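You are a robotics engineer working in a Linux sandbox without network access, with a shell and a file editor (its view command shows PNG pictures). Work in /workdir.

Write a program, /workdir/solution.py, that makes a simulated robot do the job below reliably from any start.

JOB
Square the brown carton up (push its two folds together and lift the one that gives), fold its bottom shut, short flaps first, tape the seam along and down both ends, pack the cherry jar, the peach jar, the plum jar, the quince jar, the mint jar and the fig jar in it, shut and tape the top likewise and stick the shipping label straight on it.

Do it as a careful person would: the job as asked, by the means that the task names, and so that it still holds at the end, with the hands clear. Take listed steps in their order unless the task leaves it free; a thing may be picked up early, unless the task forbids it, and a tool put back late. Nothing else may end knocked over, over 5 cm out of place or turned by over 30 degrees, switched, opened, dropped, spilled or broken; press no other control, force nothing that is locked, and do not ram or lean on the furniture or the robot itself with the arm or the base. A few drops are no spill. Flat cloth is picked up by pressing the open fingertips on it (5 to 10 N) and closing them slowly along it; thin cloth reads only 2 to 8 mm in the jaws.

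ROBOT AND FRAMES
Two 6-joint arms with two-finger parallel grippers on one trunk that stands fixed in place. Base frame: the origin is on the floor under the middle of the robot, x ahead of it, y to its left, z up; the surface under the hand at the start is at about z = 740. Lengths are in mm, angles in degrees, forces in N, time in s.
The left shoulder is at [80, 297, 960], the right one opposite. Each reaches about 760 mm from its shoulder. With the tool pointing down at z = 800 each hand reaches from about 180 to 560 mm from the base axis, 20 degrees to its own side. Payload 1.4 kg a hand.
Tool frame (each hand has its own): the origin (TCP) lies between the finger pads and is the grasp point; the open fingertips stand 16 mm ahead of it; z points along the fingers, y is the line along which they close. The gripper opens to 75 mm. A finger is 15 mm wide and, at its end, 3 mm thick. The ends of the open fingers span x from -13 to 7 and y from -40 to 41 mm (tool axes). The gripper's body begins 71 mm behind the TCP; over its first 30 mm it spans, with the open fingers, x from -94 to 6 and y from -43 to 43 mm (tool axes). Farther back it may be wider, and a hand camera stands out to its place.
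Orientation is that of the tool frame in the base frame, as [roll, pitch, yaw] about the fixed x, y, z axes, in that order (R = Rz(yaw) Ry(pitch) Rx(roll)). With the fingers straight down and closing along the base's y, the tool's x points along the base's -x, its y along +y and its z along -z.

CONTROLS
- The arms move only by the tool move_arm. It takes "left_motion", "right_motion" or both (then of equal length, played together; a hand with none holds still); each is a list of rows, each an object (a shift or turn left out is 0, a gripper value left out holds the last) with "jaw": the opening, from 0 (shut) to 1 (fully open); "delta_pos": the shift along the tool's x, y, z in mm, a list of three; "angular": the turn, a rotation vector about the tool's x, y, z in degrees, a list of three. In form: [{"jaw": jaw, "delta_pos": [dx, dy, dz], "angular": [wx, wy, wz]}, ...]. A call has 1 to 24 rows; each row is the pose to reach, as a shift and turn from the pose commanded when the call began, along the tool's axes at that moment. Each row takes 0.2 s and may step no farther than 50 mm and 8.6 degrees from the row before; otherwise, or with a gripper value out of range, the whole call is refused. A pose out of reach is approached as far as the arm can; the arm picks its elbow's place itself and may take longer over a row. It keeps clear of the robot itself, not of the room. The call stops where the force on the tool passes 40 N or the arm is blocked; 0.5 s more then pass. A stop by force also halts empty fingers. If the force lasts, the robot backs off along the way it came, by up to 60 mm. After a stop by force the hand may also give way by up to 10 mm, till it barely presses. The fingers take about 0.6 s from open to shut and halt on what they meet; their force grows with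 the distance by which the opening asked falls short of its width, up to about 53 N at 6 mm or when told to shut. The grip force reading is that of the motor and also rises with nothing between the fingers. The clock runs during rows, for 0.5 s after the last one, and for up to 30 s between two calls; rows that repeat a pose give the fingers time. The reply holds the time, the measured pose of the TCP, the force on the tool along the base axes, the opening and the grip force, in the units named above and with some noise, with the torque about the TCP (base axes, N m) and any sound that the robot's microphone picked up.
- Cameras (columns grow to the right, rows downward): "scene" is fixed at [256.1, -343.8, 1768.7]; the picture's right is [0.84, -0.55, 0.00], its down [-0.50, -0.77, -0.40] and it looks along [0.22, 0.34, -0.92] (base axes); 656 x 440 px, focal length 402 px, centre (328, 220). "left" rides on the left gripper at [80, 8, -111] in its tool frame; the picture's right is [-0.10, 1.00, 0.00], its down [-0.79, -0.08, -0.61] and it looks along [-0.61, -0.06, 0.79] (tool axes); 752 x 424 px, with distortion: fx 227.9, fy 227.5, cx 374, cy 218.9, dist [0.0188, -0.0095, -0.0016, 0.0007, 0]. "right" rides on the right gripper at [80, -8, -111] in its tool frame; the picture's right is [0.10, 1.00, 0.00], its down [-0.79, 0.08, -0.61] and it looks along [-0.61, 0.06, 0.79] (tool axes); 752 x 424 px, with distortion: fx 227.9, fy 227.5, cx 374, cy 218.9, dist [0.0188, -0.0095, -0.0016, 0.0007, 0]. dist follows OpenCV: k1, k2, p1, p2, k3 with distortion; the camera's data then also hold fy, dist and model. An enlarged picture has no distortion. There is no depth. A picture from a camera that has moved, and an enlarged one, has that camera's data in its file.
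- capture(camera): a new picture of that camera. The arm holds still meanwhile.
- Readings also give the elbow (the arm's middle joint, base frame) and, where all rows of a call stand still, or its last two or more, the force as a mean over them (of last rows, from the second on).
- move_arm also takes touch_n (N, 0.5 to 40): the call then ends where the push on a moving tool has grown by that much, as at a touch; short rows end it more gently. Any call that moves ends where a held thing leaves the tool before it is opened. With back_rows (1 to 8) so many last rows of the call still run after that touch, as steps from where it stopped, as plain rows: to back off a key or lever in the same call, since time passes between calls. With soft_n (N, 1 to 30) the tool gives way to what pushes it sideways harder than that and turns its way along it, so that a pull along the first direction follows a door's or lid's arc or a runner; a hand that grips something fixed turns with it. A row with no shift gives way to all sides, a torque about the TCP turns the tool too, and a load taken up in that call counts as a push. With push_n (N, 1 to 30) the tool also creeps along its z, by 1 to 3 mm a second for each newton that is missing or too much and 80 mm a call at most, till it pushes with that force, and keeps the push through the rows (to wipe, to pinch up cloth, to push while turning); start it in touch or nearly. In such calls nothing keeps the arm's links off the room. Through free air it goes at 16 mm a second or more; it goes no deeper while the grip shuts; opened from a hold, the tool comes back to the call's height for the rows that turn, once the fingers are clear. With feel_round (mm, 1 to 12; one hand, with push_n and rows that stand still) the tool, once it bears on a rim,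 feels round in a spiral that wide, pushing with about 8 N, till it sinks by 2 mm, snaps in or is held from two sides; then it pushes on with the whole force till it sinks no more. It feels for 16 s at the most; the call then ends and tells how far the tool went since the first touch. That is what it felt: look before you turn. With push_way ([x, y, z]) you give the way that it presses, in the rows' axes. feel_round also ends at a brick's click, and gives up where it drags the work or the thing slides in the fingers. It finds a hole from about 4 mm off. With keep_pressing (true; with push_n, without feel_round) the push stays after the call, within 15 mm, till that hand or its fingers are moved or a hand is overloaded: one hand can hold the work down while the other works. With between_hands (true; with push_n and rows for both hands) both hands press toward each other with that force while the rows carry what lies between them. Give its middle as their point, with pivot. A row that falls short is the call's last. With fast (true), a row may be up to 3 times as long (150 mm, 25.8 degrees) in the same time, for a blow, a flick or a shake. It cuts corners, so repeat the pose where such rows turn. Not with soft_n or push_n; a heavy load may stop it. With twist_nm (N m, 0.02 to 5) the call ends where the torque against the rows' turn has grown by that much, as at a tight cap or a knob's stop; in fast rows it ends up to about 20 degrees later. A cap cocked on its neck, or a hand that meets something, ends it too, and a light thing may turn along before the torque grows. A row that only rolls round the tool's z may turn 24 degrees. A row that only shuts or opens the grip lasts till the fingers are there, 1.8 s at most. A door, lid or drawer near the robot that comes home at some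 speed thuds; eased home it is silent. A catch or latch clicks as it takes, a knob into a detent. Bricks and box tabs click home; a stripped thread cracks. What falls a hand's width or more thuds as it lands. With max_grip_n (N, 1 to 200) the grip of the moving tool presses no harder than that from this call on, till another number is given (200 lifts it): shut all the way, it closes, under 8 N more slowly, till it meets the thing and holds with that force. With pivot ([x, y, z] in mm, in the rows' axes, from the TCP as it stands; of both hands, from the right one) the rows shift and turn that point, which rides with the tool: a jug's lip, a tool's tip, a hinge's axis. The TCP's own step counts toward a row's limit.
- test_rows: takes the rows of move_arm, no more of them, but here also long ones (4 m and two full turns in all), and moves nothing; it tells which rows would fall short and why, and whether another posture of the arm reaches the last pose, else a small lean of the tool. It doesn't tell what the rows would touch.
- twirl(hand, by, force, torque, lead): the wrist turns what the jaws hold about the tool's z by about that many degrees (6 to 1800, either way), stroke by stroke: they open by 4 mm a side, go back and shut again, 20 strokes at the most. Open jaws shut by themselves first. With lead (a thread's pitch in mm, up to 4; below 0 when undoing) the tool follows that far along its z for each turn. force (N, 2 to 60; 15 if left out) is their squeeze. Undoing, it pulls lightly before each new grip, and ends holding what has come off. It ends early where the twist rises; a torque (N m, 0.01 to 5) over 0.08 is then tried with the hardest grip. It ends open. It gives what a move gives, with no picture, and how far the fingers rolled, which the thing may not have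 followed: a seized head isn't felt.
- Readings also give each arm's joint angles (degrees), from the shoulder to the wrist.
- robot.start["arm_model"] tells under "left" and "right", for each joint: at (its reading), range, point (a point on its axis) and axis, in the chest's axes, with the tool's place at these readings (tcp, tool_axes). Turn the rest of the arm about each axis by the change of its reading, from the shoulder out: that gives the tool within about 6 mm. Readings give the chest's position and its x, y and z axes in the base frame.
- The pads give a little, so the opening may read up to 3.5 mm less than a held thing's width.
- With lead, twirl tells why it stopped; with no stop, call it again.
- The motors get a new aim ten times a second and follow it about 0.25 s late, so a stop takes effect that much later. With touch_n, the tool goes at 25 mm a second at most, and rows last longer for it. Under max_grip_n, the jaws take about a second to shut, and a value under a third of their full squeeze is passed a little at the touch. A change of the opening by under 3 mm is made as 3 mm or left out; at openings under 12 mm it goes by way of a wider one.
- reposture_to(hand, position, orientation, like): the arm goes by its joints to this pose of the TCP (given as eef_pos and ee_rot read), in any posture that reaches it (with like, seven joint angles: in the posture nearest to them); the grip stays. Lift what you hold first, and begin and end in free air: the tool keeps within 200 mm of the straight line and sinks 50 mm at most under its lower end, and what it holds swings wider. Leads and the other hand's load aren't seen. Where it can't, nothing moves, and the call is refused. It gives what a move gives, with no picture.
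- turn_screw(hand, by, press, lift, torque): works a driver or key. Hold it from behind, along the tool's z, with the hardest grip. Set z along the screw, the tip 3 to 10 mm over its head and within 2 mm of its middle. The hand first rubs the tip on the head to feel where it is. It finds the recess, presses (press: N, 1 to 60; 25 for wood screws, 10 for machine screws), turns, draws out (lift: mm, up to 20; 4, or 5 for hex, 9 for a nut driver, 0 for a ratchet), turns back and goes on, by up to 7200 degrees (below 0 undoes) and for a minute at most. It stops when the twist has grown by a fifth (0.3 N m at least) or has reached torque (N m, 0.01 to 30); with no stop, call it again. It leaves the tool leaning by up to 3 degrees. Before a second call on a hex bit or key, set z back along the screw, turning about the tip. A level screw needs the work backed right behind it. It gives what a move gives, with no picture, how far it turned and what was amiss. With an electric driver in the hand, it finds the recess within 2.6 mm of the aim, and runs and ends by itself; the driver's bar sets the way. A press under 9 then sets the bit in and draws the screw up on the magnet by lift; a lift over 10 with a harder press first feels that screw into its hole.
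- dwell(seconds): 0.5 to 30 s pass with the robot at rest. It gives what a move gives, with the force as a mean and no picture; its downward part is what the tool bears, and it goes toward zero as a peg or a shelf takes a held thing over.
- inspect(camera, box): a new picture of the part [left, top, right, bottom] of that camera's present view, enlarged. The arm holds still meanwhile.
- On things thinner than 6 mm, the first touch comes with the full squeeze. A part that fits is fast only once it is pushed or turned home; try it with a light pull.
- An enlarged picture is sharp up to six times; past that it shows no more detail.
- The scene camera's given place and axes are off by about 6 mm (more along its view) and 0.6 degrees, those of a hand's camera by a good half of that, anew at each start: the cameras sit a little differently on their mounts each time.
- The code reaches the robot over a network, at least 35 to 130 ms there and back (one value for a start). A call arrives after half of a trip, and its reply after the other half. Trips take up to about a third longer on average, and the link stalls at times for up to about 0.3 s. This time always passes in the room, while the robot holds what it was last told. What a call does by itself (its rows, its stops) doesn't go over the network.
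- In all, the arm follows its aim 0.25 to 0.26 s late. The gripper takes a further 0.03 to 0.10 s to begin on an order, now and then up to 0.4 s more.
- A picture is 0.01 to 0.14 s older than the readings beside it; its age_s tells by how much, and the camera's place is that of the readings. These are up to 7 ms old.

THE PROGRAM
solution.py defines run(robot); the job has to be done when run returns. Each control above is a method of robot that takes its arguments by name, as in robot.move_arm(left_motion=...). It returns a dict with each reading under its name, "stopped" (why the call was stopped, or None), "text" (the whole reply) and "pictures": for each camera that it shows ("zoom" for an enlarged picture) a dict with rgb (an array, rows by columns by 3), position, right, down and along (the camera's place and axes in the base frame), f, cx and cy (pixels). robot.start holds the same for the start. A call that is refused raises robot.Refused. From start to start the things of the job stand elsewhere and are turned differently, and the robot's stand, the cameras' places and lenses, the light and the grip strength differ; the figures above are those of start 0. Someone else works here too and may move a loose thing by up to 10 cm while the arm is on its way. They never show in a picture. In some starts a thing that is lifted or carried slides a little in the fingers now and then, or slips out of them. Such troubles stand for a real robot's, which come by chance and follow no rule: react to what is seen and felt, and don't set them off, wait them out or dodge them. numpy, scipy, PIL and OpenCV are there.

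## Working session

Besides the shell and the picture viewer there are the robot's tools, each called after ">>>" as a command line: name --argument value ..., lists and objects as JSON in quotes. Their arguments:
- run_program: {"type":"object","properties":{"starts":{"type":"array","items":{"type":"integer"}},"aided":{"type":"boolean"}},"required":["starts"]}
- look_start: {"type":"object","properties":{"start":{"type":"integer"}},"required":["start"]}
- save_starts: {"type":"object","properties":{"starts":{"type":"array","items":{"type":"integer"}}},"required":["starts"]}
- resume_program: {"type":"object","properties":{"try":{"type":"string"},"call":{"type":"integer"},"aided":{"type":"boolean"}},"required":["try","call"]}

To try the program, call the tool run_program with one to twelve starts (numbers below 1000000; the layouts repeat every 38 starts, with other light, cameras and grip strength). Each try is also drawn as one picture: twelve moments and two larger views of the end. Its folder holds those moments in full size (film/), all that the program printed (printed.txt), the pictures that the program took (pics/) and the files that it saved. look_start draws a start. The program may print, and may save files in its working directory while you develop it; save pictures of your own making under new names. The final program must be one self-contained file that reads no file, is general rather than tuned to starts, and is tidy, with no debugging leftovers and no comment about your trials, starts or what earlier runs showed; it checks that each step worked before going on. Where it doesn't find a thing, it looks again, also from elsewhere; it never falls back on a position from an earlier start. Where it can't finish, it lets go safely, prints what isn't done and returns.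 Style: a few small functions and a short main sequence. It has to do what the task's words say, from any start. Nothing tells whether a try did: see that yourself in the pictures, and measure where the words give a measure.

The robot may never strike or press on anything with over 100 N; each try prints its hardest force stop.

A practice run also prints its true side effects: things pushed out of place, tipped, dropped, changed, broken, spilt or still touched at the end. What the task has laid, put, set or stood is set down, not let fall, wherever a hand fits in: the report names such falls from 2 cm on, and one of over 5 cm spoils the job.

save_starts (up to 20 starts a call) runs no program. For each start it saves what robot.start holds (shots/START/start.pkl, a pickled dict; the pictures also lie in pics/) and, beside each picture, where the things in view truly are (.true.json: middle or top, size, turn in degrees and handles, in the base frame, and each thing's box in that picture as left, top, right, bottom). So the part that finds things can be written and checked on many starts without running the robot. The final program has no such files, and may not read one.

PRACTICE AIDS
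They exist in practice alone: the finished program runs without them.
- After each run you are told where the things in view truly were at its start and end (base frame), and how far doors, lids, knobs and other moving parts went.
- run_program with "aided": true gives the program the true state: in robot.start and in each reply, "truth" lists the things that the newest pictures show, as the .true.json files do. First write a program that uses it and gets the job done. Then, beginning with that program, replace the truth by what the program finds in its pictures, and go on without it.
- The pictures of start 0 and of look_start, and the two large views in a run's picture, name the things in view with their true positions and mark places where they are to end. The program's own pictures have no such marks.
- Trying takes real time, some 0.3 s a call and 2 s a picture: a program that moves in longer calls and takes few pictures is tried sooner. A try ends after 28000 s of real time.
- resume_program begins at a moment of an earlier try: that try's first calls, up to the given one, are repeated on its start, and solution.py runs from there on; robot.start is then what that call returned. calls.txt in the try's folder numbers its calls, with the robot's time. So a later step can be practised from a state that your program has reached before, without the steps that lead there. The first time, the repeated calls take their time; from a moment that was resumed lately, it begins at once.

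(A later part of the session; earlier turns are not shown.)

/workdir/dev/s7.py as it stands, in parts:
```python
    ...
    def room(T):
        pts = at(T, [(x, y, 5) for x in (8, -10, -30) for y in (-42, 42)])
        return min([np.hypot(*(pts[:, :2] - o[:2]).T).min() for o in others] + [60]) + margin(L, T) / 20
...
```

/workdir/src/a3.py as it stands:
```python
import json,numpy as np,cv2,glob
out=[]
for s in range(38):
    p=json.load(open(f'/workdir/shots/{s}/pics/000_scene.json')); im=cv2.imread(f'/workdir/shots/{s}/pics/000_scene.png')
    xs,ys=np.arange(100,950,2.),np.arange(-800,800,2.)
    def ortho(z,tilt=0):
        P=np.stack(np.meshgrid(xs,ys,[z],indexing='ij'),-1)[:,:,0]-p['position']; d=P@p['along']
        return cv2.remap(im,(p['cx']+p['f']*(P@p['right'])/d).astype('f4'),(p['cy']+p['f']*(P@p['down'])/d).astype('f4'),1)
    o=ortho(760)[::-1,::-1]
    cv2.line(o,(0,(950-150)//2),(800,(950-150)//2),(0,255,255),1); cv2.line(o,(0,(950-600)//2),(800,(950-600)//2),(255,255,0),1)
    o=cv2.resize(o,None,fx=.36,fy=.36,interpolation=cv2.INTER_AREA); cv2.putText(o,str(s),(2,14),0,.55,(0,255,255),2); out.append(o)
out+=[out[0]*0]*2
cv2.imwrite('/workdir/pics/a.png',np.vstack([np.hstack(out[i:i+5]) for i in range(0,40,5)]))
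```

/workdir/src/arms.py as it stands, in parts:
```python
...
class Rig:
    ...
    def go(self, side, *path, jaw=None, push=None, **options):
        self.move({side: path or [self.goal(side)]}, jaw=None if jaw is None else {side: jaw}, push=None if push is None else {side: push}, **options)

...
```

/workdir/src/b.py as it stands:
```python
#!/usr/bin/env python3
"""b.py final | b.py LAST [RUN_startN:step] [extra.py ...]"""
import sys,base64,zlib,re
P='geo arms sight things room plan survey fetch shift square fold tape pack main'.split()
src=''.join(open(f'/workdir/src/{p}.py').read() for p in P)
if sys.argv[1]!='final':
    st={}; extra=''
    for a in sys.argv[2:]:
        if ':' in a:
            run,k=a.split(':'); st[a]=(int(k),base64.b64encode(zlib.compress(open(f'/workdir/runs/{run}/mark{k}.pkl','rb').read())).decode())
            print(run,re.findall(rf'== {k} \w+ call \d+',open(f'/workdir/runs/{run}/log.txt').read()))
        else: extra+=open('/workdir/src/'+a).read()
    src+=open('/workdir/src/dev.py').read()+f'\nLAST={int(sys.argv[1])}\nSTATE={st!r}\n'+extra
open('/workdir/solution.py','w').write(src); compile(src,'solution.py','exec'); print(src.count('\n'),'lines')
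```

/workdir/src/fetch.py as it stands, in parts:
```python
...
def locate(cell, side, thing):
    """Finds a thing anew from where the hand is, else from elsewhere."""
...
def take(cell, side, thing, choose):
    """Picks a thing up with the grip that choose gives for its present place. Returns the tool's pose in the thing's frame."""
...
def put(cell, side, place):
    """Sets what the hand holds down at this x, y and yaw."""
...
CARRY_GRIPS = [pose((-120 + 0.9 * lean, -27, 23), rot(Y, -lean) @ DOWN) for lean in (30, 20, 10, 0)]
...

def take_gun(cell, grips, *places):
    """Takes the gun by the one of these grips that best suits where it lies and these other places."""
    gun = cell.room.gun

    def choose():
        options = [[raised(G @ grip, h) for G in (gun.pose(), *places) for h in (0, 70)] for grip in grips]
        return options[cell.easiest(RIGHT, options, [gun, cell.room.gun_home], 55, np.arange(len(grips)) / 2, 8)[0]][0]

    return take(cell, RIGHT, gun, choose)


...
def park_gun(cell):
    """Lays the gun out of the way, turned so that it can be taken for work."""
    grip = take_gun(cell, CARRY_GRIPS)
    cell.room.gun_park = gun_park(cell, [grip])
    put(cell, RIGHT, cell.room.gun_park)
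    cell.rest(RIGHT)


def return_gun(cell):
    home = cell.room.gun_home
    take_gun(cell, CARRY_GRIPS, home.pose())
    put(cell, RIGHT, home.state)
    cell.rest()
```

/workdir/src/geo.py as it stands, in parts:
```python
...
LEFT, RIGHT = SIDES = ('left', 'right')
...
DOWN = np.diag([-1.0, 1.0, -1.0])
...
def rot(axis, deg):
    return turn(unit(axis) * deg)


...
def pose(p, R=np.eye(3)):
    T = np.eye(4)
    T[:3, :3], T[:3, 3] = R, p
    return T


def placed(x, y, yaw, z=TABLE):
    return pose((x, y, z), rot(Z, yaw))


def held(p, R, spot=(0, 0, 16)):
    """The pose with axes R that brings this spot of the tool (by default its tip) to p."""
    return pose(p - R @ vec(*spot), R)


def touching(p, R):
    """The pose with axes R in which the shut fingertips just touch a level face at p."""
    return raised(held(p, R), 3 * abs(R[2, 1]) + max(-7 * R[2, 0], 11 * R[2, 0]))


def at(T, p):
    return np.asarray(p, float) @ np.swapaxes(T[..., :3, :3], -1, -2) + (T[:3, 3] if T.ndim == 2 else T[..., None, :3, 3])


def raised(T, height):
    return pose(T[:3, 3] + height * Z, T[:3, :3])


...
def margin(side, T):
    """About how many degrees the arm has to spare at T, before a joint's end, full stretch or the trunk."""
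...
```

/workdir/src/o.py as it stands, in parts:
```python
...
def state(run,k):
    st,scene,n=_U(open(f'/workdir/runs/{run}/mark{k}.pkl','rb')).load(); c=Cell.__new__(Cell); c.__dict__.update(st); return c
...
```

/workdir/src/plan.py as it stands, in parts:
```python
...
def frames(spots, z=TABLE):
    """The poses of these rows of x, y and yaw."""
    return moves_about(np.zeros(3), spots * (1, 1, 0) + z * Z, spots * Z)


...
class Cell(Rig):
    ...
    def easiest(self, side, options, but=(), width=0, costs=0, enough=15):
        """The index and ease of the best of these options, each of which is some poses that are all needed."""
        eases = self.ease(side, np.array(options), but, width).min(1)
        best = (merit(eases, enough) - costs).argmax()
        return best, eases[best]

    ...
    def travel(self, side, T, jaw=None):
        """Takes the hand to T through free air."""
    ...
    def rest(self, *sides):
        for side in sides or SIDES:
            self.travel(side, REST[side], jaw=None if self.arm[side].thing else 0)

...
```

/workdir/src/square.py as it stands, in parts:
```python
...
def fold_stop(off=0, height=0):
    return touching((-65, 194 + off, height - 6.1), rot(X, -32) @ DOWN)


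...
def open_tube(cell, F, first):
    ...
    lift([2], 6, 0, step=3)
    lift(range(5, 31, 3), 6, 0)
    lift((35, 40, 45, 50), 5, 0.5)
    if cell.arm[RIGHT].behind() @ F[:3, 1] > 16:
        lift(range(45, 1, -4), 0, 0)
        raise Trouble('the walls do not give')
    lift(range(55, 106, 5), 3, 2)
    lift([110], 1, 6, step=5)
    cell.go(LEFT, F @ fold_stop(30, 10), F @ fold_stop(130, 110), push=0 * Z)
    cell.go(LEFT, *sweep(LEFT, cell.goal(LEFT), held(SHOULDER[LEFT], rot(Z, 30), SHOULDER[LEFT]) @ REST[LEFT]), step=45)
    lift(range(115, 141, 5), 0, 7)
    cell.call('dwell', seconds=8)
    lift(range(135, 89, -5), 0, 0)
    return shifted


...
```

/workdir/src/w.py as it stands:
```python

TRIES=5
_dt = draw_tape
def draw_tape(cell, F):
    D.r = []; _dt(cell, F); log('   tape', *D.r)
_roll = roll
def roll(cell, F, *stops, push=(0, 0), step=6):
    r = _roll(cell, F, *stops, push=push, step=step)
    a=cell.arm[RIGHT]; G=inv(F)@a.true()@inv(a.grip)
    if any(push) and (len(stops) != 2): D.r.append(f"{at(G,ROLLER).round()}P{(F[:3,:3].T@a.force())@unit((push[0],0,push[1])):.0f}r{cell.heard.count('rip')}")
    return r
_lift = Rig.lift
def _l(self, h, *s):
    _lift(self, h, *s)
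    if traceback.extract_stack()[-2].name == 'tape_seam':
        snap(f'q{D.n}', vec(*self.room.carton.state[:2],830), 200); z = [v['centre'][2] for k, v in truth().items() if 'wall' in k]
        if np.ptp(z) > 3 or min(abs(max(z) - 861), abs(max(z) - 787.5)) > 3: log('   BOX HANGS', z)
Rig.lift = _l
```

View /workdir/pics/a.png

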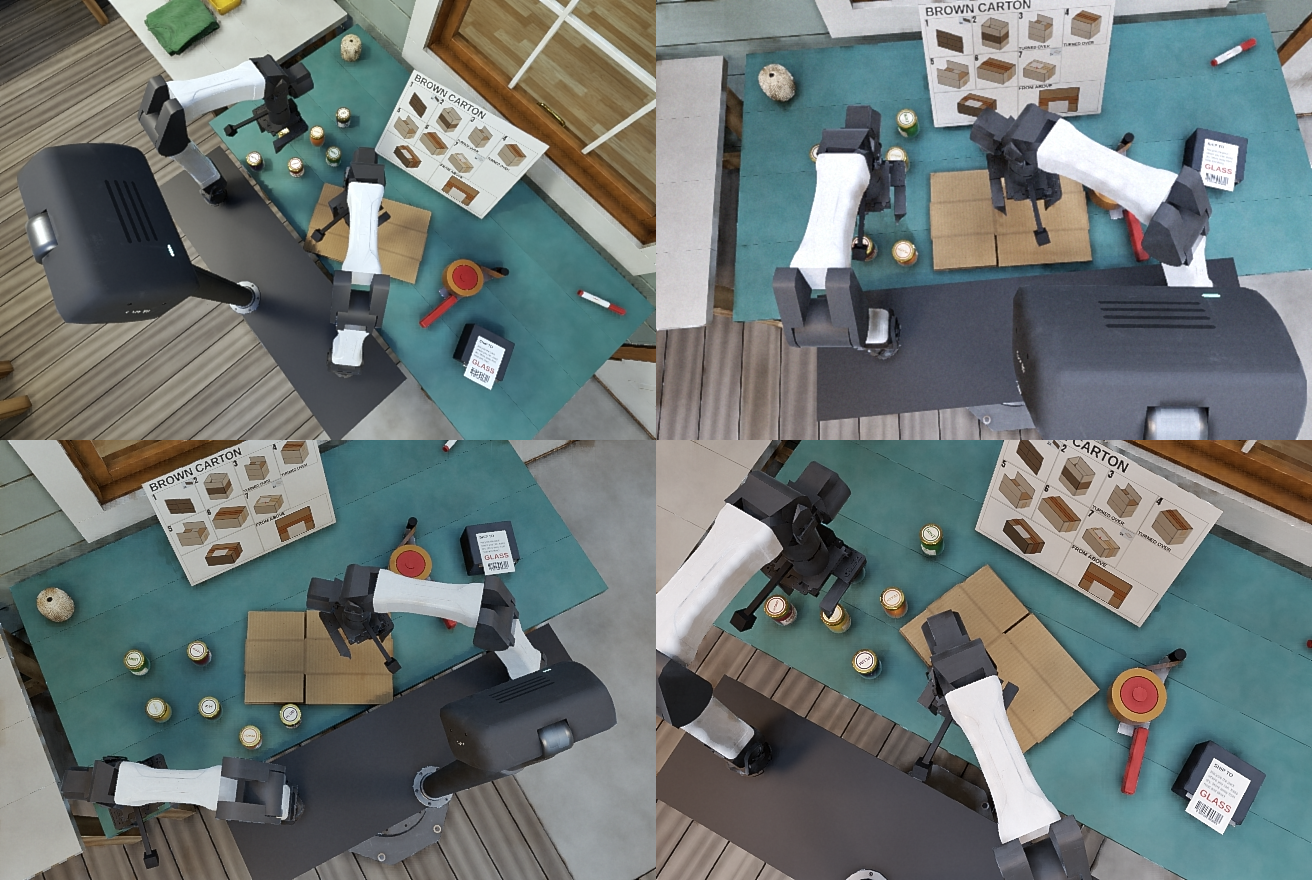

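```bash
cd /workdir/src; sed -i 's/o=ortho(760)\[::-1,::-1\]/o=ortho(760)[::-1,::-1].copy()/' a3.py; python3 a3.py
```

```text
(no output)
```

View /workdir/pics/a.png

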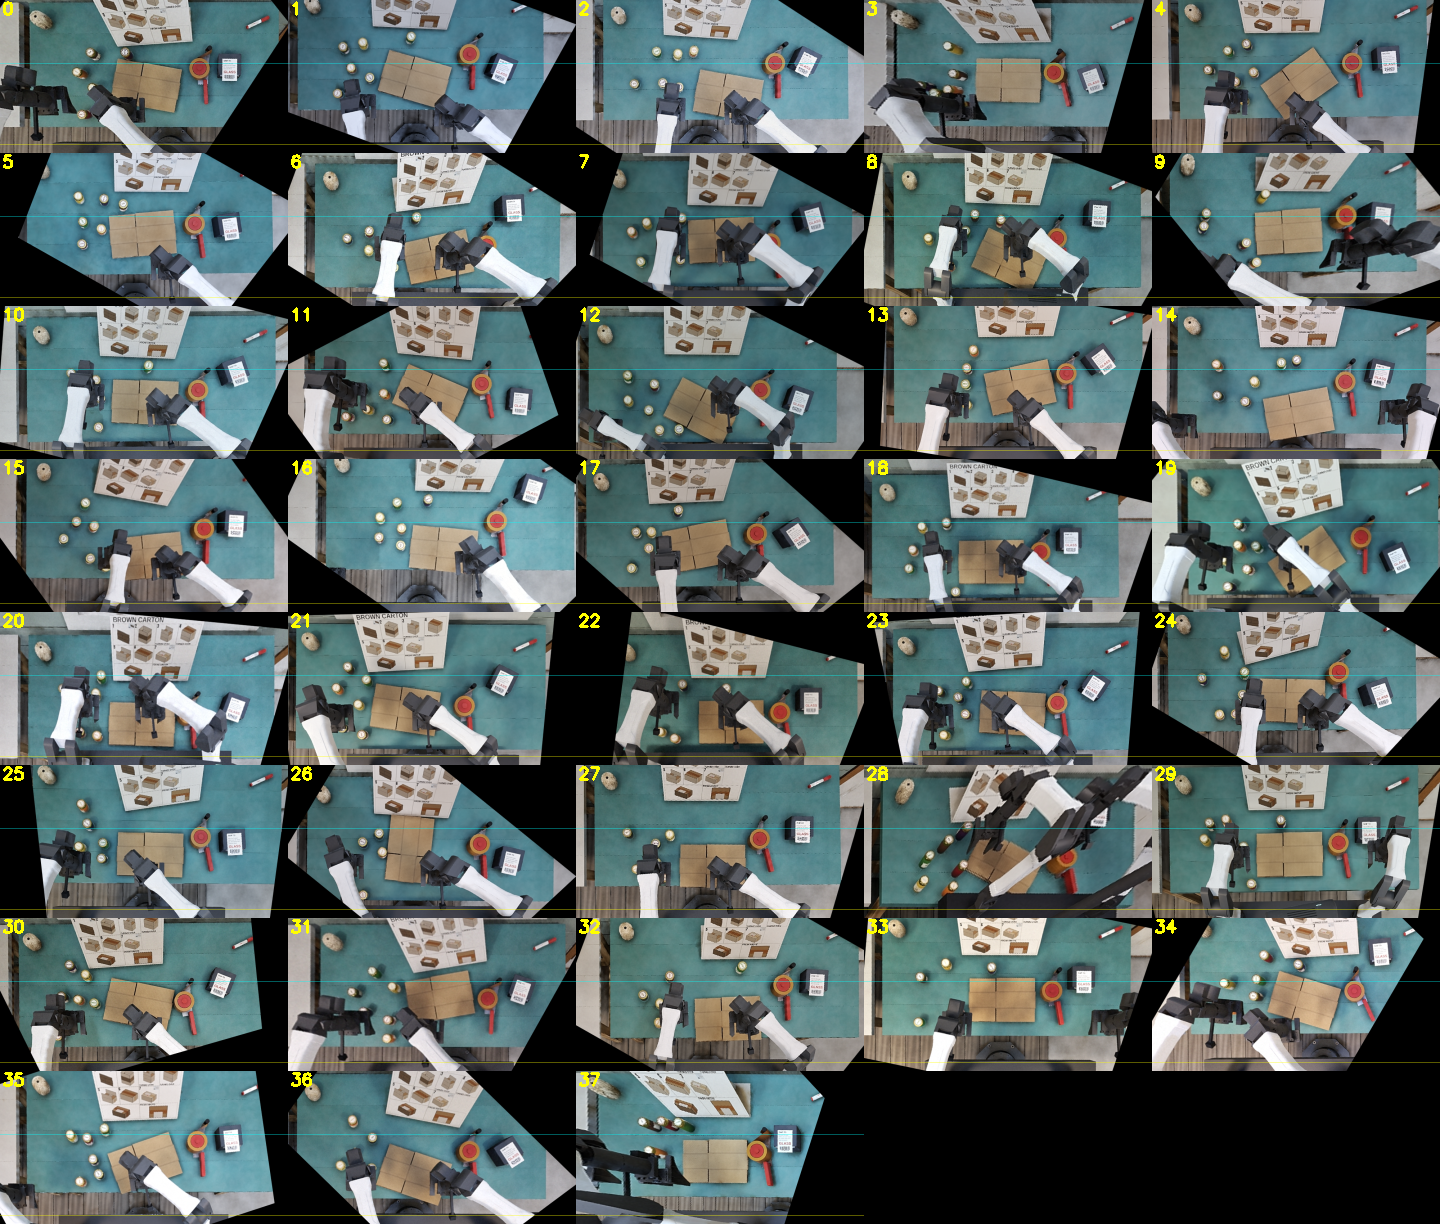

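```bash
cd /workdir/src; ./e <<'E'
sub('square.py',"F @ fold_stop(30, 10), F @ fold_stop(130, 110), push=0 * Z)","F @ fold_stop(30, 10), F @ touching((-65, 300, 110), rot(Y, -15) @ DOWN), push=0 * Z)")
fn('fetch.py','take_gun','''def gun_grip(cell, grips, *places):
    """The one of these grips that best suits where the gun lies and these other places, and its ease."""
    options = [[raised(G @ grip, h) for G in (cell.room.gun.pose(), *places) for h in (0, 70)] for grip in grips]
    best, ease = cell.easiest(RIGHT, options, [cell.room.gun], 55, np.arange(len(grips)) / 2, 8)
    return options[best][0], ease


def take_gun(cell, grips, *places):
    return take(cell, RIGHT, cell.room.gun, lambda: gun_grip(cell, grips, *places)[0])


def shove_gun(cell):
    """Pushes the gun off from the robot by its roll."""
    gun = cell.room.gun
    way = [gun.pose() @ held((x, 4, z), rot(Z, 90) @ DOWN) for x, z in ((-68, 90), (-68, 25), (-5, 25), (-25, 25), (-25, 90))]
    cell.travel(RIGHT, way[0], jaw=0)
    cell.go(RIGHT, *way[1:], step=10)
    gun.state[:2] = at(gun.pose(), 45 * X)[:2]
    locate(cell, RIGHT, gun)
''')
sub('fetch.py','''    grip = take_gun(cell, CARRY_GRIPS)
''','''    if margin(RIGHT, cell.room.gun.pose() @ CARRY_GRIPS[-1]) < 0 and cell.room.gun.state[0] < 420:
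        shove_gun(cell)
    grip = take_gun(cell, CARRY_GRIPS)
''')
fn('fetch.py','return_gun','''def return_gun(cell):
    """Lays the gun back where it was, or as near there as the hand gets."""
    places = cell.room.gun_home.state + np.outer((0, 12, 24, 32), X)
    place = places[np.minimum(margin(RIGHT, frames(places) @ np.array(CARRY_GRIPS)[:, None]).max(0), 2).argmax()]
    take_gun(cell, CARRY_GRIPS, placed(*place))
    put(cell, RIGHT, place)
    cell.rest()
''')
E
OMP_NUM_THREADS=1 python3 dry.py 2 20 14; ./b.py 13 w.py; cat l2.sh
```

```text
 20 113s 3d2 3d10 4c19 5c6 7h14 7h11 7h4 8c15 9c12 10c-0 10c-0 10c-0 6h-0 12h10 | restl:1 carryl:-0 draw_taper:1 tape_endr:-1 hugr:1
 14 91s 3d19 4c19 5c11 7h11 7h7 8c19 9c13 10c7 | hugr:2
2111 lines
#!/bin/bash
# brief: only troubles, shifts with low ease, tape and gun lines
for d in /workdir/runs/$1*; do echo "#### $(basename $d)"; grep -vE "^ put|^ at .*ease (1[0-9]|[7-9])|likelier.* -[0-9]+$|^ c \[|\] s[0-9]+ est|heard: snap|${2:-^$}" $d/log.txt | sed -E 's/^== ([0-9]+) [a-z_]+ call ([0-9]+).*/=\1@\2/; s/ out of reach, approached as far as the arm can//; s/(bbf|fbf|lbf|rbf|rtf|ftf|btf|ltf):(-?0|90|1|-1)( |$)//g' | awk '/^=/{printf "%s ",$0; next} /^TROUBLE/{n++} n>2 && !/^TROUBLE|^FAILED/{if(!k)next} {print}' | cut -c1-${3:-200}; done
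```

>>> run_program --starts '[2,7,13,17,19,22,12,36]' --aided true

```text
start 2: the program ran to its end; ended at 290 s after 154 calls; force stops 0; side effects: post jar is still touched; picture: runs/096_start2/film.png
truly, at the start (base frame, mm): cherry jar middle [468.0, 228.0, 770.0], turned -154.0 degrees; brown carton inside top [399.0, 29.0, 818.0], turned -101.0 degrees; peach jar middle [668.0, 145.0, 770.0], turned 93.0 degrees; plum jar middle [492.0, 316.0, 770.0], turned -70.0 degrees; quince jar middle [651.0, 233.0, 770.0], turned -153.0 degrees; mint jar middle [663.0, 349.0, 770.0], turned 112.0 degrees; fig jar middle [488.0, 471.0, 770.0], turned 95.0 degrees; shipping label middle [583.0, -451.0, 815.0], turned -117.0 degrees; brown carton back bottom flap middle [328.0, -110.0, 751.0], turned to 0.0 degrees (shut 90.0, open 0.0); brown carton front bottom flap middle [356.0, 37.0, 742.0], turned to 0.0 degrees (shut 90.0, open 0.0); brown carton left bottom flap middle [366.0, 71.0, 748.0], turned to 0.0 degrees (shut 90.0, open 0.0); brown carton back wall middle [411.0, -125.0, 751.0], turned to 178.0 degrees (shut 90.0, open 0.0); brown carton left wall middle [445.0, 57.0, 748.0], turned to 2.0 degrees (shut 90.0, open 0.0); brown carton back top flap middle [493.0, -141.0, 751.0], turned to 0.0 degrees (shut 90.0, open 0.0); brown carton front top flap middle [521.0, 7.0, 742.0], turned to 0.0 degrees (shut 90.0, open 0.0); brown carton left top flap middle [523.0, 42.0, 748.0], turned to 0.0 degrees (shut 90.0, open 0.0)
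truly, at the end (base frame, mm): brown carton middle [438.0, 22.0, 742.0], turned -101.0 degrees; cherry jar middle [413.0, 456.0, 832.0], turned -149.0 degrees; brown carton inside top [399.0, 29.0, 818.0], turned -101.0 degrees; peach jar middle [405.0, 485.0, 771.0], turned 42.0 degrees; plum jar middle [492.0, 316.0, 770.0], turned -70.0 degrees; quince jar middle [350.0, 590.0, 770.0], turned -176.0 degrees; mint jar middle [338.0, 522.0, 770.0], turned -172.0 degrees; fig jar middle [488.0, 471.0, 770.0], turned 95.0 degrees; shipping label middle [583.0, -451.0, 815.0], turned -117.0 degrees; brown carton back bottom flap middle [328.0, -110.0, 751.0], turned to 0.0 degrees (shut 90.0, open 0.0); brown carton right wall middle [404.0, -160.0, 744.0], turned to 2.0 degrees (shut 90.0, open 0.0); brown carton back wall middle [411.0, -125.0, 751.0], turned to 178.0 degrees (shut 90.0, open 0.0); brown carton left bottom flap middle [366.0, 71.0, 748.0], turned to 0.0 degrees (shut 90.0, open 0.0); brown carton right top flap middle [483.0, -174.0, 744.0], turned to -0.0 degrees (shut 90.0, open 0.0); brown carton back top flap middle [493.0, -141.0, 751.0], turned to 0.0 degrees (shut 90.0, open 0.0); brown carton left wall middle [445.0, 57.0, 748.0], turned to 2.0 degrees (shut 90.0, open 0.0)
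truly, parts that move: brown carton back bottom flap turns from 90 (shut) to 0 (open) degrees: 0 at the start, 0 to 0 on the way, 0 at the end; brown carton front bottom flap turns from 90 (shut) to 0 (open) degrees: 0 at the start, 0 to 0 on the way, 0 at the end; brown carton left bottom flap turns from 90 (shut) to 0 (open) degrees: 0 at the start, 0 to 0 on the way, 0 at the end; brown carton back wall turns from 90 (shut) to 0 (open) degrees: 178 at the start, 178 to 178 on the way, 178 at the end; brown carton left wall turns from 90 (shut) to 0 (open) degrees: 2 at the start, 2 to 2 on the way, 2 at the end; brown carton back top flap turns from 90 (shut) to 0 (open) degrees: 0 at the start, 0 to 0 on the way, 0 at the end; brown carton front top flap turns from 90 (shut) to 0 (open) degrees: 0 at the start, 0 to 0 on the way, 0 at the end; brown carton left top flap turns from 90 (shut) to 0 (open) degrees: 0 at the start, 0 to 0 on the way, 0 at the end

start 7: the program ran to its end; ended at 752 s after 362 calls; force stops 0; side effects: none; picture: runs/096_start7/film.png
truly, at the start (base frame, mm): brown carton middle [443.0, 69.0, 742.0], turned -88.0 degrees; cherry jar middle [330.0, 224.0, 770.0], turned 34.0 degrees; brown carton inside top [403.0, 68.0, 818.0], turned -88.0 degrees; peach jar middle [481.0, 487.0, 770.0], turned -6.0 degrees; plum jar middle [356.0, 324.0, 770.0], turned 22.0 degrees; quince jar middle [528.0, 405.0, 770.0], turned 143.0 degrees; mint jar middle [319.0, 437.0, 770.0], turned -148.0 degrees; fig jar middle [552.0, 218.0, 770.0], turned 137.0 degrees; shipping label middle [534.0, -477.0, 815.0], turned -74.0 degrees; brown carton front bottom flap middle [359.0, 66.0, 742.0], turned to 0.0 degrees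 (shut 90.0, open 0.0); brown carton left bottom flap middle [361.0, 101.0, 748.0], turned to 0.0 degrees (shut 90.0, open 0.0); brown carton back bottom flap middle [365.0, -84.0, 751.0], turned to 0.0 degrees (shut 90.0, open 0.0); brown carton left wall middle [441.0, 104.0, 748.0], turned to 2.0 degrees (shut 90.0, open 0.0); brown carton back wall middle [449.0, -80.0, 751.0], turned to 178.0 degrees (shut 90.0, open 0.0); brown carton left top flap middle [521.0, 108.0, 748.0], turned to 0.0 degrees (shut 90.0, open 0.0); brown carton front top flap middle [527.0, 73.0, 742.0], turned to 0.0 degrees (shut 90.0, open 0.0)
truly, at the end (base frame, mm): brown carton middle [323.0, 78.0, 854.0], turned 87.0 degrees; cherry jar middle [362.0, 586.0, 770.0], turned 21.0 degrees; peach jar middle [481.0, 487.0, 770.0], turned -6.0 degrees; plum jar middle [356.0, 324.0, 770.0], turned 22.0 degrees; quince jar middle [449.0, 340.0, 765.0], turned 153.0 degrees; mint jar middle [319.0, 437.0, 770.0], turned -148.0 degrees; fig jar middle [425.0, 544.0, 770.0], turned -11.0 degrees; shipping label middle [534.0, -477.0, 815.0], turned -74.0 degrees; brown carton right top flap middle [239.0, 7.0, 966.0], turned to -0.4 degrees (shut 90.0, open 0.0); brown carton right wall middle [319.0, 3.0, 965.0], turned to 90.8 degrees (shut 90.0, open 0.0); brown carton front top flap middle [239.0, 83.0, 854.0], turned to -0.2 degrees (shut 90.0, open 0.0); brown carton back wall middle [314.0, -75.0, 854.0], turned to 89.2 degrees (shut 90.0, open 0.0); brown carton back top flap middle [231.0, -71.0, 854.0], turned to 0.3 degrees (shut 90.0, open 0.0); brown carton right bottom flap middle [360.0, 1.0, 927.0], turned to 89.9 degrees (shut 90.0, open 0.0); brown carton front bottom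 flap middle [366.0, 37.0, 854.0], turned to 90.2 degrees (shut 90.0, open 0.0); brown carton back bottom flap middle [362.0, -40.0, 853.0], turned to 90.0 degrees (shut 90.0, open 0.0)
truly, parts that move: brown carton front bottom flap turns from 90 (shut) to 0 (open) degrees: 0 at the start, 0 to 90.3 on the way, 90.2 at the end; brown carton left bottom flap turns from 90 (shut) to 0 (open) degrees: 0 at the start, 0 to 136.9 on the way, 89.9 at the end; brown carton back bottom flap turns from 90 (shut) to 0 (open) degrees: 0 at the start, -42.5 to 90.4 on the way, 90 at the end; brown carton left wall turns from 90 (shut) to 0 (open) degrees: 2 at the start, 2 to 135 on the way, 90.8 at the end; brown carton back wall turns from 90 (shut) to 0 (open) degrees: 178 at the start, 45 to 178 on the way, 89.2 at the end; brown carton left top flap turns from 90 (shut) to 0 (open) degrees: 0 at the start, -0.6 to 0.8 on the way, 0.7 at the end; brown carton front top flap turns from 90 (shut) to 0 (open) degrees: 0 at the start, -2.4 to 3.4 on the way, -0.2 at the end; brown carton right bottom flap turns from 90 (shut) to 0 (open) degrees: -0 at the start, -0.1 to 140.3 on the way, 89.9 at the end

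start 13: the program ran to its end; ended at 701 s after 227 calls; force stops 1, the hardest at 40 N; side effects: none; picture: runs/096_start13/film.png
truly, at the start (base frame, mm): brown carton middle [469.0, 20.0, 742.0], turned -77.0 degrees; cherry jar middle [583.0, 237.0, 770.0], turned -92.0 degrees; brown carton inside top [431.0, 11.0, 818.0], turned -77.0 degrees; peach jar middle [681.0, 202.0, 770.0], turned 148.0 degrees; plum jar middle [411.0, 323.0, 770.0], turned 33.0 degrees; quince jar middle [386.0, 237.0, 770.0], turned 140.0 degrees; mint jar middle [497.0, 245.0, 770.0], turned -94.0 degrees; fig jar middle [403.0, 411.0, 770.0], turned -107.0 degrees; shipping label middle [608.0, -487.0, 815.0], turned -53.0 degrees; brown carton front bottom flap middle [388.0, 2.0, 742.0], turned to 0.0 degrees (shut 90.0, open 0.0); brown carton left bottom flap middle [384.0, 37.0, 748.0], turned to 0.0 degrees (shut 90.0, open 0.0); brown carton back bottom flap middle [420.0, -145.0, 751.0], turned to 0.0 degrees (shut 90.0, open 0.0); brown carton left wall middle [462.0, 54.0, 748.0], turned to 2.0 degrees (shut 90.0, open 0.0); brown carton back wall middle [502.0, -126.0, 751.0], turned to 178.0 degrees (shut 90.0, open 0.0); brown carton left top flap middle [540.0, 72.0, 748.0], turned to 0.0 degrees (shut 90.0, open 0.0); brown carton front top flap middle [551.0, 38.0, 742.0], turned to 0.0 degrees (shut 90.0, open 0.0)
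truly, at the end (base frame, mm): brown carton middle [316.0, -38.0, 742.0], turned -96.0 degrees; cherry jar middle [340.0, 578.0, 770.0], turned -114.0 degrees; brown carton inside top [277.0, -34.0, 818.0], turned -96.0 degrees; peach jar middle [416.0, 540.0, 770.0], turned -177.0 degrees; plum jar middle [481.0, 402.0, 770.0], turned -2.0 degrees; quince jar middle [463.0, 478.0, 770.0], turned 130.0 degrees; mint jar middle [358.0, 488.0, 770.0], turned -48.0 degrees; fig jar middle [403.0, 411.0, 770.0], turned -107.0 degrees; shipping label middle [608.0, -487.0, 815.0], turned -53.0 degrees; brown carton back bottom flap middle [218.0, -178.0, 762.0], turned to -16.4 degrees (shut 90.0, open 0.0); brown carton back wall middle [300.0, -187.0, 751.0], turned to 178.0 degrees (shut 90.0, open 0.0); brown carton back top flap middle [383.0, -196.0, 751.0], turned to -0.5 degrees (shut 90.0, open 0.0); brown carton front bottom flap middle [233.0, -29.0, 742.0], turned to -0.1 degrees (shut 90.0, open 0.0); brown carton front top flap middle [399.0, -47.0, 742.0], turned to 0.9 degrees (shut 90.0, open 0.0); brown carton left wall middle [320.0, -3.0, 748.0], turned to 2.0 degrees (shut 90.0, open 0.0); brown carton left bottom flap middle [240.0, 5.0, 748.0], turned to 0.3 degrees (shut 90.0, open 0.0)
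truly, parts that move: brown carton front bottom flap turns from 90 (shut) to 0 (open) degrees: 0 at the start, -0.1 to 0.1 on the way, -0.1 at the end; brown carton left bottom flap turns from 90 (shut) to 0 (open) degrees: 0 at the start, 0 to 0.3 on the way, 0.3 at the end; brown carton back bottom flap turns from 90 (shut) to 0 (open) degrees: 0 at the start, -38.8 to 0 on the way, -16.4 at the end; brown carton left wall turns from 90 (shut) to 0 (open) degrees: 2 at the start, 2 to 5.2 on the way, 2 at the end; brown carton back wall turns from 90 (shut) to 0 (open) degrees: 178 at the start, 174.8 to 178 on the way, 178 at the end; brown carton left top flap turns from 90 (shut) to 0 (open) degrees: 0 at the start, -0.7 to 0 on the way, -0.7 at the end; brown carton front top flap turns from 90 (shut) to 0 (open) degrees: 0 at the start, 0 to 1 on the way, 0.9 at the end; brown carton right bottom flap turns from 90 (shut) to 0 (open) degrees: -0 at the start, -0 to 0.1 on the way, 0.1 at the end

start 17: the program ran to its end; ended at 1392 s after 685 calls; force stops 0; side effects: none; picture: runs/096_start17/film.png
truly, at the start (base frame, mm): cherry jar middle [450.0, 400.0, 770.0], turned 5.0 degrees; brown carton inside top [411.0, 195.0, 818.0], turned -80.0 degrees; peach jar middle [308.0, 313.0, 770.0], turned -139.0 degrees; plum jar middle [654.0, 239.0, 770.0], turned 11.0 degrees; quince jar middle [539.0, 386.0, 770.0], turned -17.0 degrees; mint jar middle [343.0, 495.0, 770.0], turned -5.0 degrees; fig jar middle [538.0, 469.0, 770.0], turned -82.0 degrees; shipping label middle [501.0, -387.0, 815.0], turned -56.0 degrees; brown carton left bottom flap middle [365.0, 223.0, 748.0], turned to 0.0 degrees (shut 90.0, open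 0.0); brown carton back bottom flap middle [395.0, 40.0, 751.0], turned to 0.0 degrees (shut 90.0, open 0.0); brown carton front bottom flap middle [368.0, 187.0, 742.0], turned to 0.0 degrees (shut 90.0, open 0.0); brown carton left wall middle [444.0, 237.0, 748.0], turned to 2.0 degrees (shut 90.0, open 0.0); brown carton back wall middle [477.0, 55.0, 751.0], turned to 178.0 degrees (shut 90.0, open 0.0); brown carton left top flap middle [523.0, 251.0, 748.0], turned to 0.0 degrees (shut 90.0, open 0.0); brown carton front top flap middle [533.0, 218.0, 742.0], turned to 0.0 degrees (shut 90.0, open 0.0); brown carton back top flap middle [560.0, 70.0, 751.0], turned to 0.0 degrees (shut 90.0, open 0.0)
truly, at the end (base frame, mm): brown carton middle [540.0, 102.0, 787.0], turned -27.0 degrees; shipping label middle [483.0, 2.0, 835.0], turned 63.0 degrees; brown carton left top flap middle [440.0, 67.0, 829.0], turned to 89.9 degrees (shut 90.0, open 0.0); brown carton left wall middle [406.0, 84.0, 787.0], turned to 89.5 degrees (shut 90.0, open 0.0); red tape gun middle [484.0, -192.0, 769.0], turned 2.0 degrees; brown carton front top flap middle [523.0, 68.0, 833.0], turned to 90.2 degrees (shut 90.0, open 0.0); brown carton back top flap middle [489.0, -2.0, 833.0], turned to 90.1 degrees (shut 90.0, open 0.0); brown carton back wall middle [471.0, -36.0, 787.0], turned to 90.5 degrees (shut 90.0, open 0.0); label feeder middle [523.0, -373.0, 777.0], turned -56.0 degrees; brown carton right top flap middle [571.0, -1.0, 829.0], turned to 89.9 degrees (shut 90.0, open 0.0)
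truly, parts that move: brown carton left bottom flap turns from 90 (shut) to 0 (open) degrees: 0 at the start, 0 to 141.5 on the way, 89.7 at the end; brown carton back bottom flap turns from 90 (shut) to 0 (open) degrees: 0 at the start, -41 to 90.4 on the way, 90 at the end; brown carton front bottom flap turns from 90 (shut) to 0 (open) degrees: 0 at the start, 0 to 90.4 on the way, 90 at the end; brown carton left wall turns from 90 (shut) to 0 (open) degrees: 2 at the start, 2 to 135 on the way, 89.5 at the end; brown carton back wall turns from 90 (shut) to 0 (open) degrees: 178 at the start, 45 to 178 on the way, 90.5 at the end; brown carton left top flap turns from 90 (shut) to 0 (open) degrees: 0 at the start, -1.1 to 106.6 on the way, 89.9 at the end; brown carton front top flap turns from 90 (shut) to 0 (open) degrees: 0 at the start, -5 to 90.3 on the way, 90.2 at the end; brown carton back top flap turns from 90 (shut) to 0 (open) degrees: 0 at the start, -5.3 to 90.3 on the way, 90.1 at the end

start 19: the program ran to its end; ended at 628 s after 324 calls; force stops 0; side effects: post tape gun is still touched; picture: runs/096_start19/film.png
truly, at the start (base frame, mm): brown carton middle [326.0, 8.0, 742.0], turned -56.0 degrees; cherry jar middle [320.0, 257.0, 770.0], turned -24.0 degrees; brown carton inside top [294.0, -15.0, 818.0], turned -56.0 degrees; peach jar middle [448.0, 304.0, 770.0], turned 121.0 degrees; plum jar middle [228.0, 360.0, 770.0], turned 112.0 degrees; quince jar middle [373.0, 386.0, 770.0], turned -76.0 degrees; mint jar middle [442.0, 208.0, 770.0], turned -79.0 degrees; fig jar middle [562.0, 304.0, 770.0], turned -13.0 degrees; shipping label middle [357.0, -545.0, 815.0], turned -66.0 degrees;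 brown carton left bottom flap middle [240.0, -8.0, 748.0], turned to 0.0 degrees (shut 90.0, open 0.0); brown carton front bottom flap middle [257.0, -39.0, 742.0], turned to 0.0 degrees (shut 90.0, open 0.0); brown carton left wall middle [307.0, 37.0, 748.0], turned to 2.0 degrees (shut 90.0, open 0.0); brown carton back bottom flap middle [340.0, -164.0, 751.0], turned to 0.0 degrees (shut 90.0, open 0.0); brown carton back wall middle [410.0, -117.0, 751.0], turned to 178.0 degrees (shut 90.0, open 0.0); brown carton left top flap middle [373.0, 81.0, 748.0], turned to 0.0 degrees (shut 90.0, open 0.0); brown carton front top flap middle [396.0, 54.0, 742.0], turned to 0.0 degrees (shut 90.0, open 0.0)
truly, at the end (base frame, mm): brown carton middle [375.0, 113.0, 861.0], turned 142.0 degrees; brown carton inside top [329.0, 53.0, 901.0], turned 142.0 degrees; peach jar middle [352.0, 460.0, 770.0], turned -150.0 degrees; plum jar middle [228.0, 360.0, 770.0], turned 112.0 degrees; quince jar middle [373.0, 386.0, 770.0], turned -76.0 degrees; mint jar middle [342.0, 530.0, 770.0], turned -39.0 degrees; fig jar middle [415.0, 543.0, 770.0], turned 69.0 degrees; shipping label middle [357.0, -545.0, 815.0], turned -66.0 degrees; red tape gun middle [159.0, 164.0, 1028.0], turned -41.0 degrees; brown carton right bottom flap middle [270.0, 98.0, 900.0], turned to 94.1 degrees (shut 90.0, open 0.0); brown carton front bottom flap middle [352.0, 83.0, 907.0], turned to 90.6 degrees (shut 90.0, open 0.0); brown carton right wall middle [240.0, 121.0, 861.0], turned to 89.7 degrees (shut 90.0, open 0.0); brown carton back bottom flap middle [305.0, 22.0, 907.0], turned to 90.6 degrees (shut 90.0, open 0.0); brown carton left bottom flap middle [387.0, 8.0, 900.0],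 turned to 94.2 degrees (shut 90.0, open 0.0); brown carton back wall middle [281.0, -8.0, 861.0], turned to 90.3 degrees (shut 90.0, open 0.0); brown carton right top flap middle [240.0, 121.0, 782.0], turned to 0.4 degrees (shut 90.0, open 0.0)
truly, parts that move: brown carton left bottom flap turns from 90 (shut) to 0 (open) degrees: 0 at the start, 0 to 140.5 on the way, 94.2 at the end; brown carton front bottom flap turns from 90 (shut) to 0 (open) degrees: 0 at the start, 0 to 90.8 on the way, 90.6 at the end; brown carton left wall turns from 90 (shut) to 0 (open) degrees: 2 at the start, 2 to 135 on the way, 89.7 at the end; brown carton back bottom flap turns from 90 (shut) to 0 (open) degrees: 0 at the start, -40.6 to 90.8 on the way, 90.6 at the end; brown carton back wall turns from 90 (shut) to 0 (open) degrees: 178 at the start, 45 to 178 on the way, 90.3 at the end; brown carton left top flap turns from 90 (shut) to 0 (open) degrees: 0 at the start, -0.9 to 0.4 on the way, -0.8 at the end; brown carton front top flap turns from 90 (shut) to 0 (open) degrees: 0 at the start, -1.6 to 2.1 on the way, -1.6 at the end; brown carton back top flap turns from 90 (shut) to 0 (open) degrees: 0 at the start, -6.9 to 3.8 on the way, 2 at the end

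start 22: the program ran to its end; ended at 812 s after 341 calls; force stops 0; side effects: post carton back bottom is still touched; picture: runs/096_start22/film.png
truly, at the start (base frame, mm): brown carton middle [340.0, 10.0, 742.0], turned -90.0 degrees; cherry jar middle [418.0, 389.0, 770.0], turned -39.0 degrees; brown carton inside top [300.0, 10.0, 818.0], turned -90.0 degrees; peach jar middle [244.0, 246.0, 770.0], turned -80.0 degrees; plum jar middle [536.0, 202.0, 770.0], turned -174.0 degrees; quince jar middle [280.0, 325.0, 770.0], turned -24.0 degrees; mint jar middle [446.0, 301.0, 770.0], turned 9.0 degrees; fig jar middle [514.0, -36.0, 770.0], turned -65.0 degrees; shipping label middle [425.0, -490.0, 815.0], turned -90.0 degrees; brown carton back bottom flap middle [256.0, -140.0, 751.0], turned to 0.0 degrees (shut 90.0, open 0.0); brown carton front bottom flap middle [256.0, 10.0, 742.0], turned to 0.0 degrees (shut 90.0, open 0.0); brown carton back wall middle [340.0, -140.0, 751.0], turned to 178.0 degrees (shut 90.0, open 0.0); brown carton left bottom flap middle [260.0, 45.0, 748.0], turned to 0.0 degrees (shut 90.0, open 0.0); brown carton left wall middle [340.0, 45.0, 748.0], turned to 2.0 degrees (shut 90.0, open 0.0); brown carton back top flap middle [424.0, -140.0, 751.0], turned to 0.0 degrees (shut 90.0, open 0.0); brown carton front top flap middle [424.0, 10.0, 742.0], turned to 0.0 degrees (shut 90.0, open 0.0)
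truly, at the end (base frame, mm): brown carton middle [449.0, 120.0, 752.0], turned -86.0 degrees; cherry jar middle [418.0, 389.0, 770.0], turned -39.0 degrees; brown carton inside top [416.0, 119.0, 832.0], turned -86.0 degrees; peach jar middle [335.0, 545.0, 770.0], turned -3.0 degrees; quince jar middle [280.0, 325.0, 770.0], turned -24.0 degrees; mint jar middle [261.0, 531.0, 770.0], turned 14.0 degrees; shipping label middle [425.0, -490.0, 815.0], turned -90.0 degrees; brown carton back bottom flap middle [380.0, -34.0, 789.0], turned to -20.0 degrees (shut 90.0, open 0.0); brown carton right bottom flap middle [383.0, -69.0, 768.0], turned to 1.0 degrees (shut 90.0, open 0.0); brown carton left bottom flap middle [368.0, 150.0, 768.0], turned to -0.2 degrees (shut 90.0, open 0.0); brown carton left wall middle [447.0, 156.0, 761.0], turned to 4.2 degrees (shut 90.0, open 0.0); brown carton back wall middle [460.0, -29.0, 769.0], turned to 175.8 degrees (shut 90.0, open 0.0); brown carton front bottom flap middle [366.0, 115.0, 760.0], turned to 0.5 degrees (shut 90.0, open 0.0); brown carton left top flap middle [527.0, 161.0, 755.0], turned to -0.5 degrees (shut 90.0, open 0.0); brown carton front top flap middle [532.0, 126.0, 746.0], turned to 0.9 degrees (shut 90.0, open 0.0); brown carton back top flap middle [544.0, -23.0, 762.0], turned to -0.4 degrees (shut 90.0, open 0.0)
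truly, parts that move: brown carton back bottom flap turns from 90 (shut) to 0 (open) degrees: 0 at the start, -45.7 to 0.6 on the way, -20 at the end; brown carton front bottom flap turns from 90 (shut) to 0 (open) degrees: 0 at the start, 0 to 0.6 on the way, 0.5 at the end; brown carton back wall turns from 90 (shut) to 0 (open) degrees: 178 at the start, 172.7 to 178 on the way, 175.8 at the end; brown carton left bottom flap turns from 90 (shut) to 0 (open) degrees: 0 at the start, -0.3 to 0 on the way, -0.2 at the end; brown carton left wall turns from 90 (shut) to 0 (open) degrees: 2 at the start, 2 to 7.3 on the way, 4.2 at the end; brown carton back top flap turns from 90 (shut) to 0 (open) degrees: 0 at the start, -1.2 to 0 on the way, -0.4 at the end; brown carton front top flap turns from 90 (shut) to 0 (open) degrees: 0 at the start, -0.1 to 1.5 on the way, 0.9 at the end; brown carton left top flap turns from 90 (shut) to 0 (open) degrees: 0 at the start, -1.1 to 0.4 on the way, -0.5 at the end

start 12: the program ran to its end; ended at 1582 s after 775 calls; force stops 2, the hardest at 40 N; side effects: none; picture: runs/096_start12/film.png
truly, at the start (base frame, mm): cherry jar middle [492.0, 340.0, 770.0], turned 35.0 degrees; brown carton inside top [359.0, 161.0, 818.0], turned -117.0 degrees; peach jar middle [247.0, 313.0, 770.0], turned 61.0 degrees; plum jar middle [250.0, 207.0, 770.0], turned -72.0 degrees; quince jar middle [406.0, 483.0, 770.0], turned 177.0 degrees; mint jar middle [540.0, 485.0, 770.0], turned -125.0 degrees; fig jar middle [352.0, 370.0, 770.0], turned 63.0 degrees; shipping label middle [389.0, -437.0, 815.0], turned -109.0 degrees; brown carton back wall middle [327.0, 9.0, 751.0], turned to 178.0 degrees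 (shut 90.0, open 0.0); brown carton back bottom flap middle [252.0, 47.0, 751.0], turned to 0.0 degrees (shut 90.0, open 0.0); brown carton right bottom flap middle [239.0, 14.0, 744.0], turned to -0.0 degrees (shut 90.0, open 0.0); brown carton back top flap middle [401.0, -29.0, 751.0], turned to 0.0 degrees (shut 90.0, open 0.0); brown carton front bottom flap middle [320.0, 181.0, 742.0], turned to 0.0 degrees (shut 90.0, open 0.0); brown carton left bottom flap middle [339.0, 210.0, 748.0], turned to 0.0 degrees (shut 90.0, open 0.0); brown carton left wall middle [410.0, 174.0, 748.0], turned to 2.0 degrees (shut 90.0, open 0.0); brown carton front top flap middle [469.0, 105.0, 742.0], turned to 0.0 degrees (shut 90.0, open 0.0)
truly, at the end (base frame, mm): brown carton middle [470.0, 51.0, 787.0], turned -43.0 degrees; shipping label middle [405.0, -33.0, 835.0], turned 47.0 degrees; brown carton left top flap middle [364.0, 44.0, 829.0], turned to 89.8 degrees (shut 90.0, open 0.0); brown carton back top flap middle [393.0, -35.0, 833.0], turned to 90.1 degrees (shut 90.0, open 0.0); brown carton left wall middle [336.0, 69.0, 787.0], turned to 89.6 degrees (shut 90.0, open 0.0); brown carton back wall middle [367.0, -63.0, 787.0], turned to 90.4 degrees (shut 90.0, open 0.0); red tape gun middle [425.0, -244.0, 769.0], turned -3.0 degrees; brown carton right top flap middle [473.0, -56.0, 829.0], turned to 89.8 degrees (shut 90.0, open 0.0); brown carton front top flap middle [444.0, 22.0, 833.0], turned to 90.1 degrees (shut 90.0, open 0.0); label feeder middle [413.0, -445.0, 777.0], turned -109.0 degrees; brown carton right wall middle [501.0, -82.0, 787.0], turned to 89.6 degrees (shut 90.0, open 0.0)
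truly, parts that move: brown carton back wall turns from 90 (shut) to 0 (open) degrees: 178 at the start, 45 to 178 on the way, 90.4 at the end; brown carton back bottom flap turns from 90 (shut) to 0 (open) degrees: 0 at the start, -38.8 to 90.4 on the way, 90 at the end; brown carton right bottom flap turns from 90 (shut) to 0 (open) degrees: -0 at the start, -0 to 139.2 on the way, 89.7 at the end; brown carton back top flap turns from 90 (shut) to 0 (open) degrees: 0 at the start, -7.2 to 90.3 on the way, 90.1 at the end; brown carton front bottom flap turns from 90 (shut) to 0 (open) degrees: 0 at the start, -0.1 to 90.3 on the way, 90 at the end; brown carton left bottom flap turns from 90 (shut) to 0 (open) degrees: 0 at the start, 0 to 137.1 on the way, 89.7 at the end; brown carton left wall turns from 90 (shut) to 0 (open) degrees: 2 at the start, 2 to 135 on the way, 89.6 at the end; brown carton front top flap turns from 90 (shut) to 0 (open) degrees: 0 at the start, -0.5 to 90.3 on the way, 90.1 at the end

start 36: the program ran to its end; ended at 213 s after 113 calls; force stops 0; side effects: none; picture: runs/096_start36/film.png
truly, at the start (base frame, mm): cherry jar middle [312.0, 432.0, 770.0], turned -76.0 degrees; brown carton inside top [361.0, 186.0, 818.0], turned -108.0 degrees; peach jar middle [661.0, 442.0, 770.0], turned -49.0 degrees; plum jar middle [404.0, 337.0, 770.0], turned 84.0 degrees; quince jar middle [419.0, 505.0, 770.0], turned 121.0 degrees; mint jar middle [488.0, 421.0, 770.0], turned 19.0 degrees; fig jar middle [568.0, 334.0, 770.0], turned 135.0 degrees; shipping label middle [473.0, -397.0, 815.0], turned -57.0 degrees; brown carton back bottom flap middle [271.0, 58.0, 751.0], turned to 0.0 degrees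 (shut 90.0, open 0.0); brown carton back wall middle [351.0, 31.0, 751.0], turned to 178.0 degrees (shut 90.0, open 0.0); brown carton back top flap middle [430.0, 5.0, 751.0], turned to 0.0 degrees (shut 90.0, open 0.0); brown carton left bottom flap middle [333.0, 232.0, 748.0], turned to 0.0 degrees (shut 90.0, open 0.0); brown carton front bottom flap middle [319.0, 200.0, 742.0], turned to 0.0 degrees (shut 90.0, open 0.0); brown carton left wall middle [409.0, 207.0, 748.0], turned to 2.0 degrees (shut 90.0, open 0.0); brown carton front top flap middle [478.0, 147.0, 742.0], turned to 0.0 degrees (shut 90.0, open 0.0); brown carton left top flap middle [485.0, 181.0, 748.0], turned to 0.0 degrees (shut 90.0, open 0.0)
truly, at the end (base frame, mm): brown carton middle [398.0, 173.0, 742.0], turned -108.0 degrees; cherry jar middle [312.0, 432.0, 770.0], turned -76.0 degrees; brown carton inside top [361.0, 186.0, 818.0], turned -108.0 degrees; peach jar middle [661.0, 442.0, 770.0], turned -49.0 degrees; plum jar middle [404.0, 337.0, 770.0], turned 84.0 degrees; quince jar middle [419.0, 505.0, 770.0], turned 121.0 degrees; mint jar middle [488.0, 421.0, 770.0], turned 19.0 degrees; fig jar middle [591.0, 305.0, 765.0], turned -150.0 degrees; shipping label middle [473.0, -397.0, 815.0], turned -57.0 degrees; brown carton left wall middle [409.0, 207.0, 748.0], turned to 2.0 degrees (shut 90.0, open 0.0); brown carton left bottom flap middle [333.0, 232.0, 748.0], turned to 0.0 degrees (shut 90.0, open 0.0); brown carton left top flap middle [485.0, 181.0, 748.0], turned to 0.0 degrees (shut 90.0, open 0.0); brown carton front bottom flap middle [319.0, 200.0, 742.0], turned to 0.0 degrees (shut 90.0, open 0.0); brown carton front top flap middle [478.0, 147.0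, 742.0], turned to 0.0 degrees (shut 90.0, open 0.0); red tape gun middle [461.0, -197.0, 769.0], turned 5.0 degrees; label feeder middle [494.0, -383.0, 777.0], turned -57.0 degrees
truly, parts that move: brown carton back bottom flap turns from 90 (shut) to 0 (open) degrees: 0 at the start, 0 to 0 on the way, 0 at the end; brown carton back wall turns from 90 (shut) to 0 (open) degrees: 178 at the start, 178 to 178 on the way, 178 at the end; brown carton back top flap turns from 90 (shut) to 0 (open) degrees: 0 at the start, 0 to 0 on the way, 0 at the end; brown carton left bottom flap turns from 90 (shut) to 0 (open) degrees: 0 at the start, 0 to 0 on the way, 0 at the end; brown carton front bottom flap turns from 90 (shut) to 0 (open) degrees: 0 at the start, 0 to 0 on the way, 0 at the end; brown carton left wall turns from 90 (shut) to 0 (open) degrees: 2 at the start, 2 to 2 on the way, 2 at the end; brown carton front top flap turns from 90 (shut) to 0 (open) degrees: 0 at the start, 0 to 0 on the way, 0 at the end; brown carton left top flap turns from 90 (shut) to 0 (open) degrees: 0 at the start, 0 to 0 on the way, 0 at the end
```

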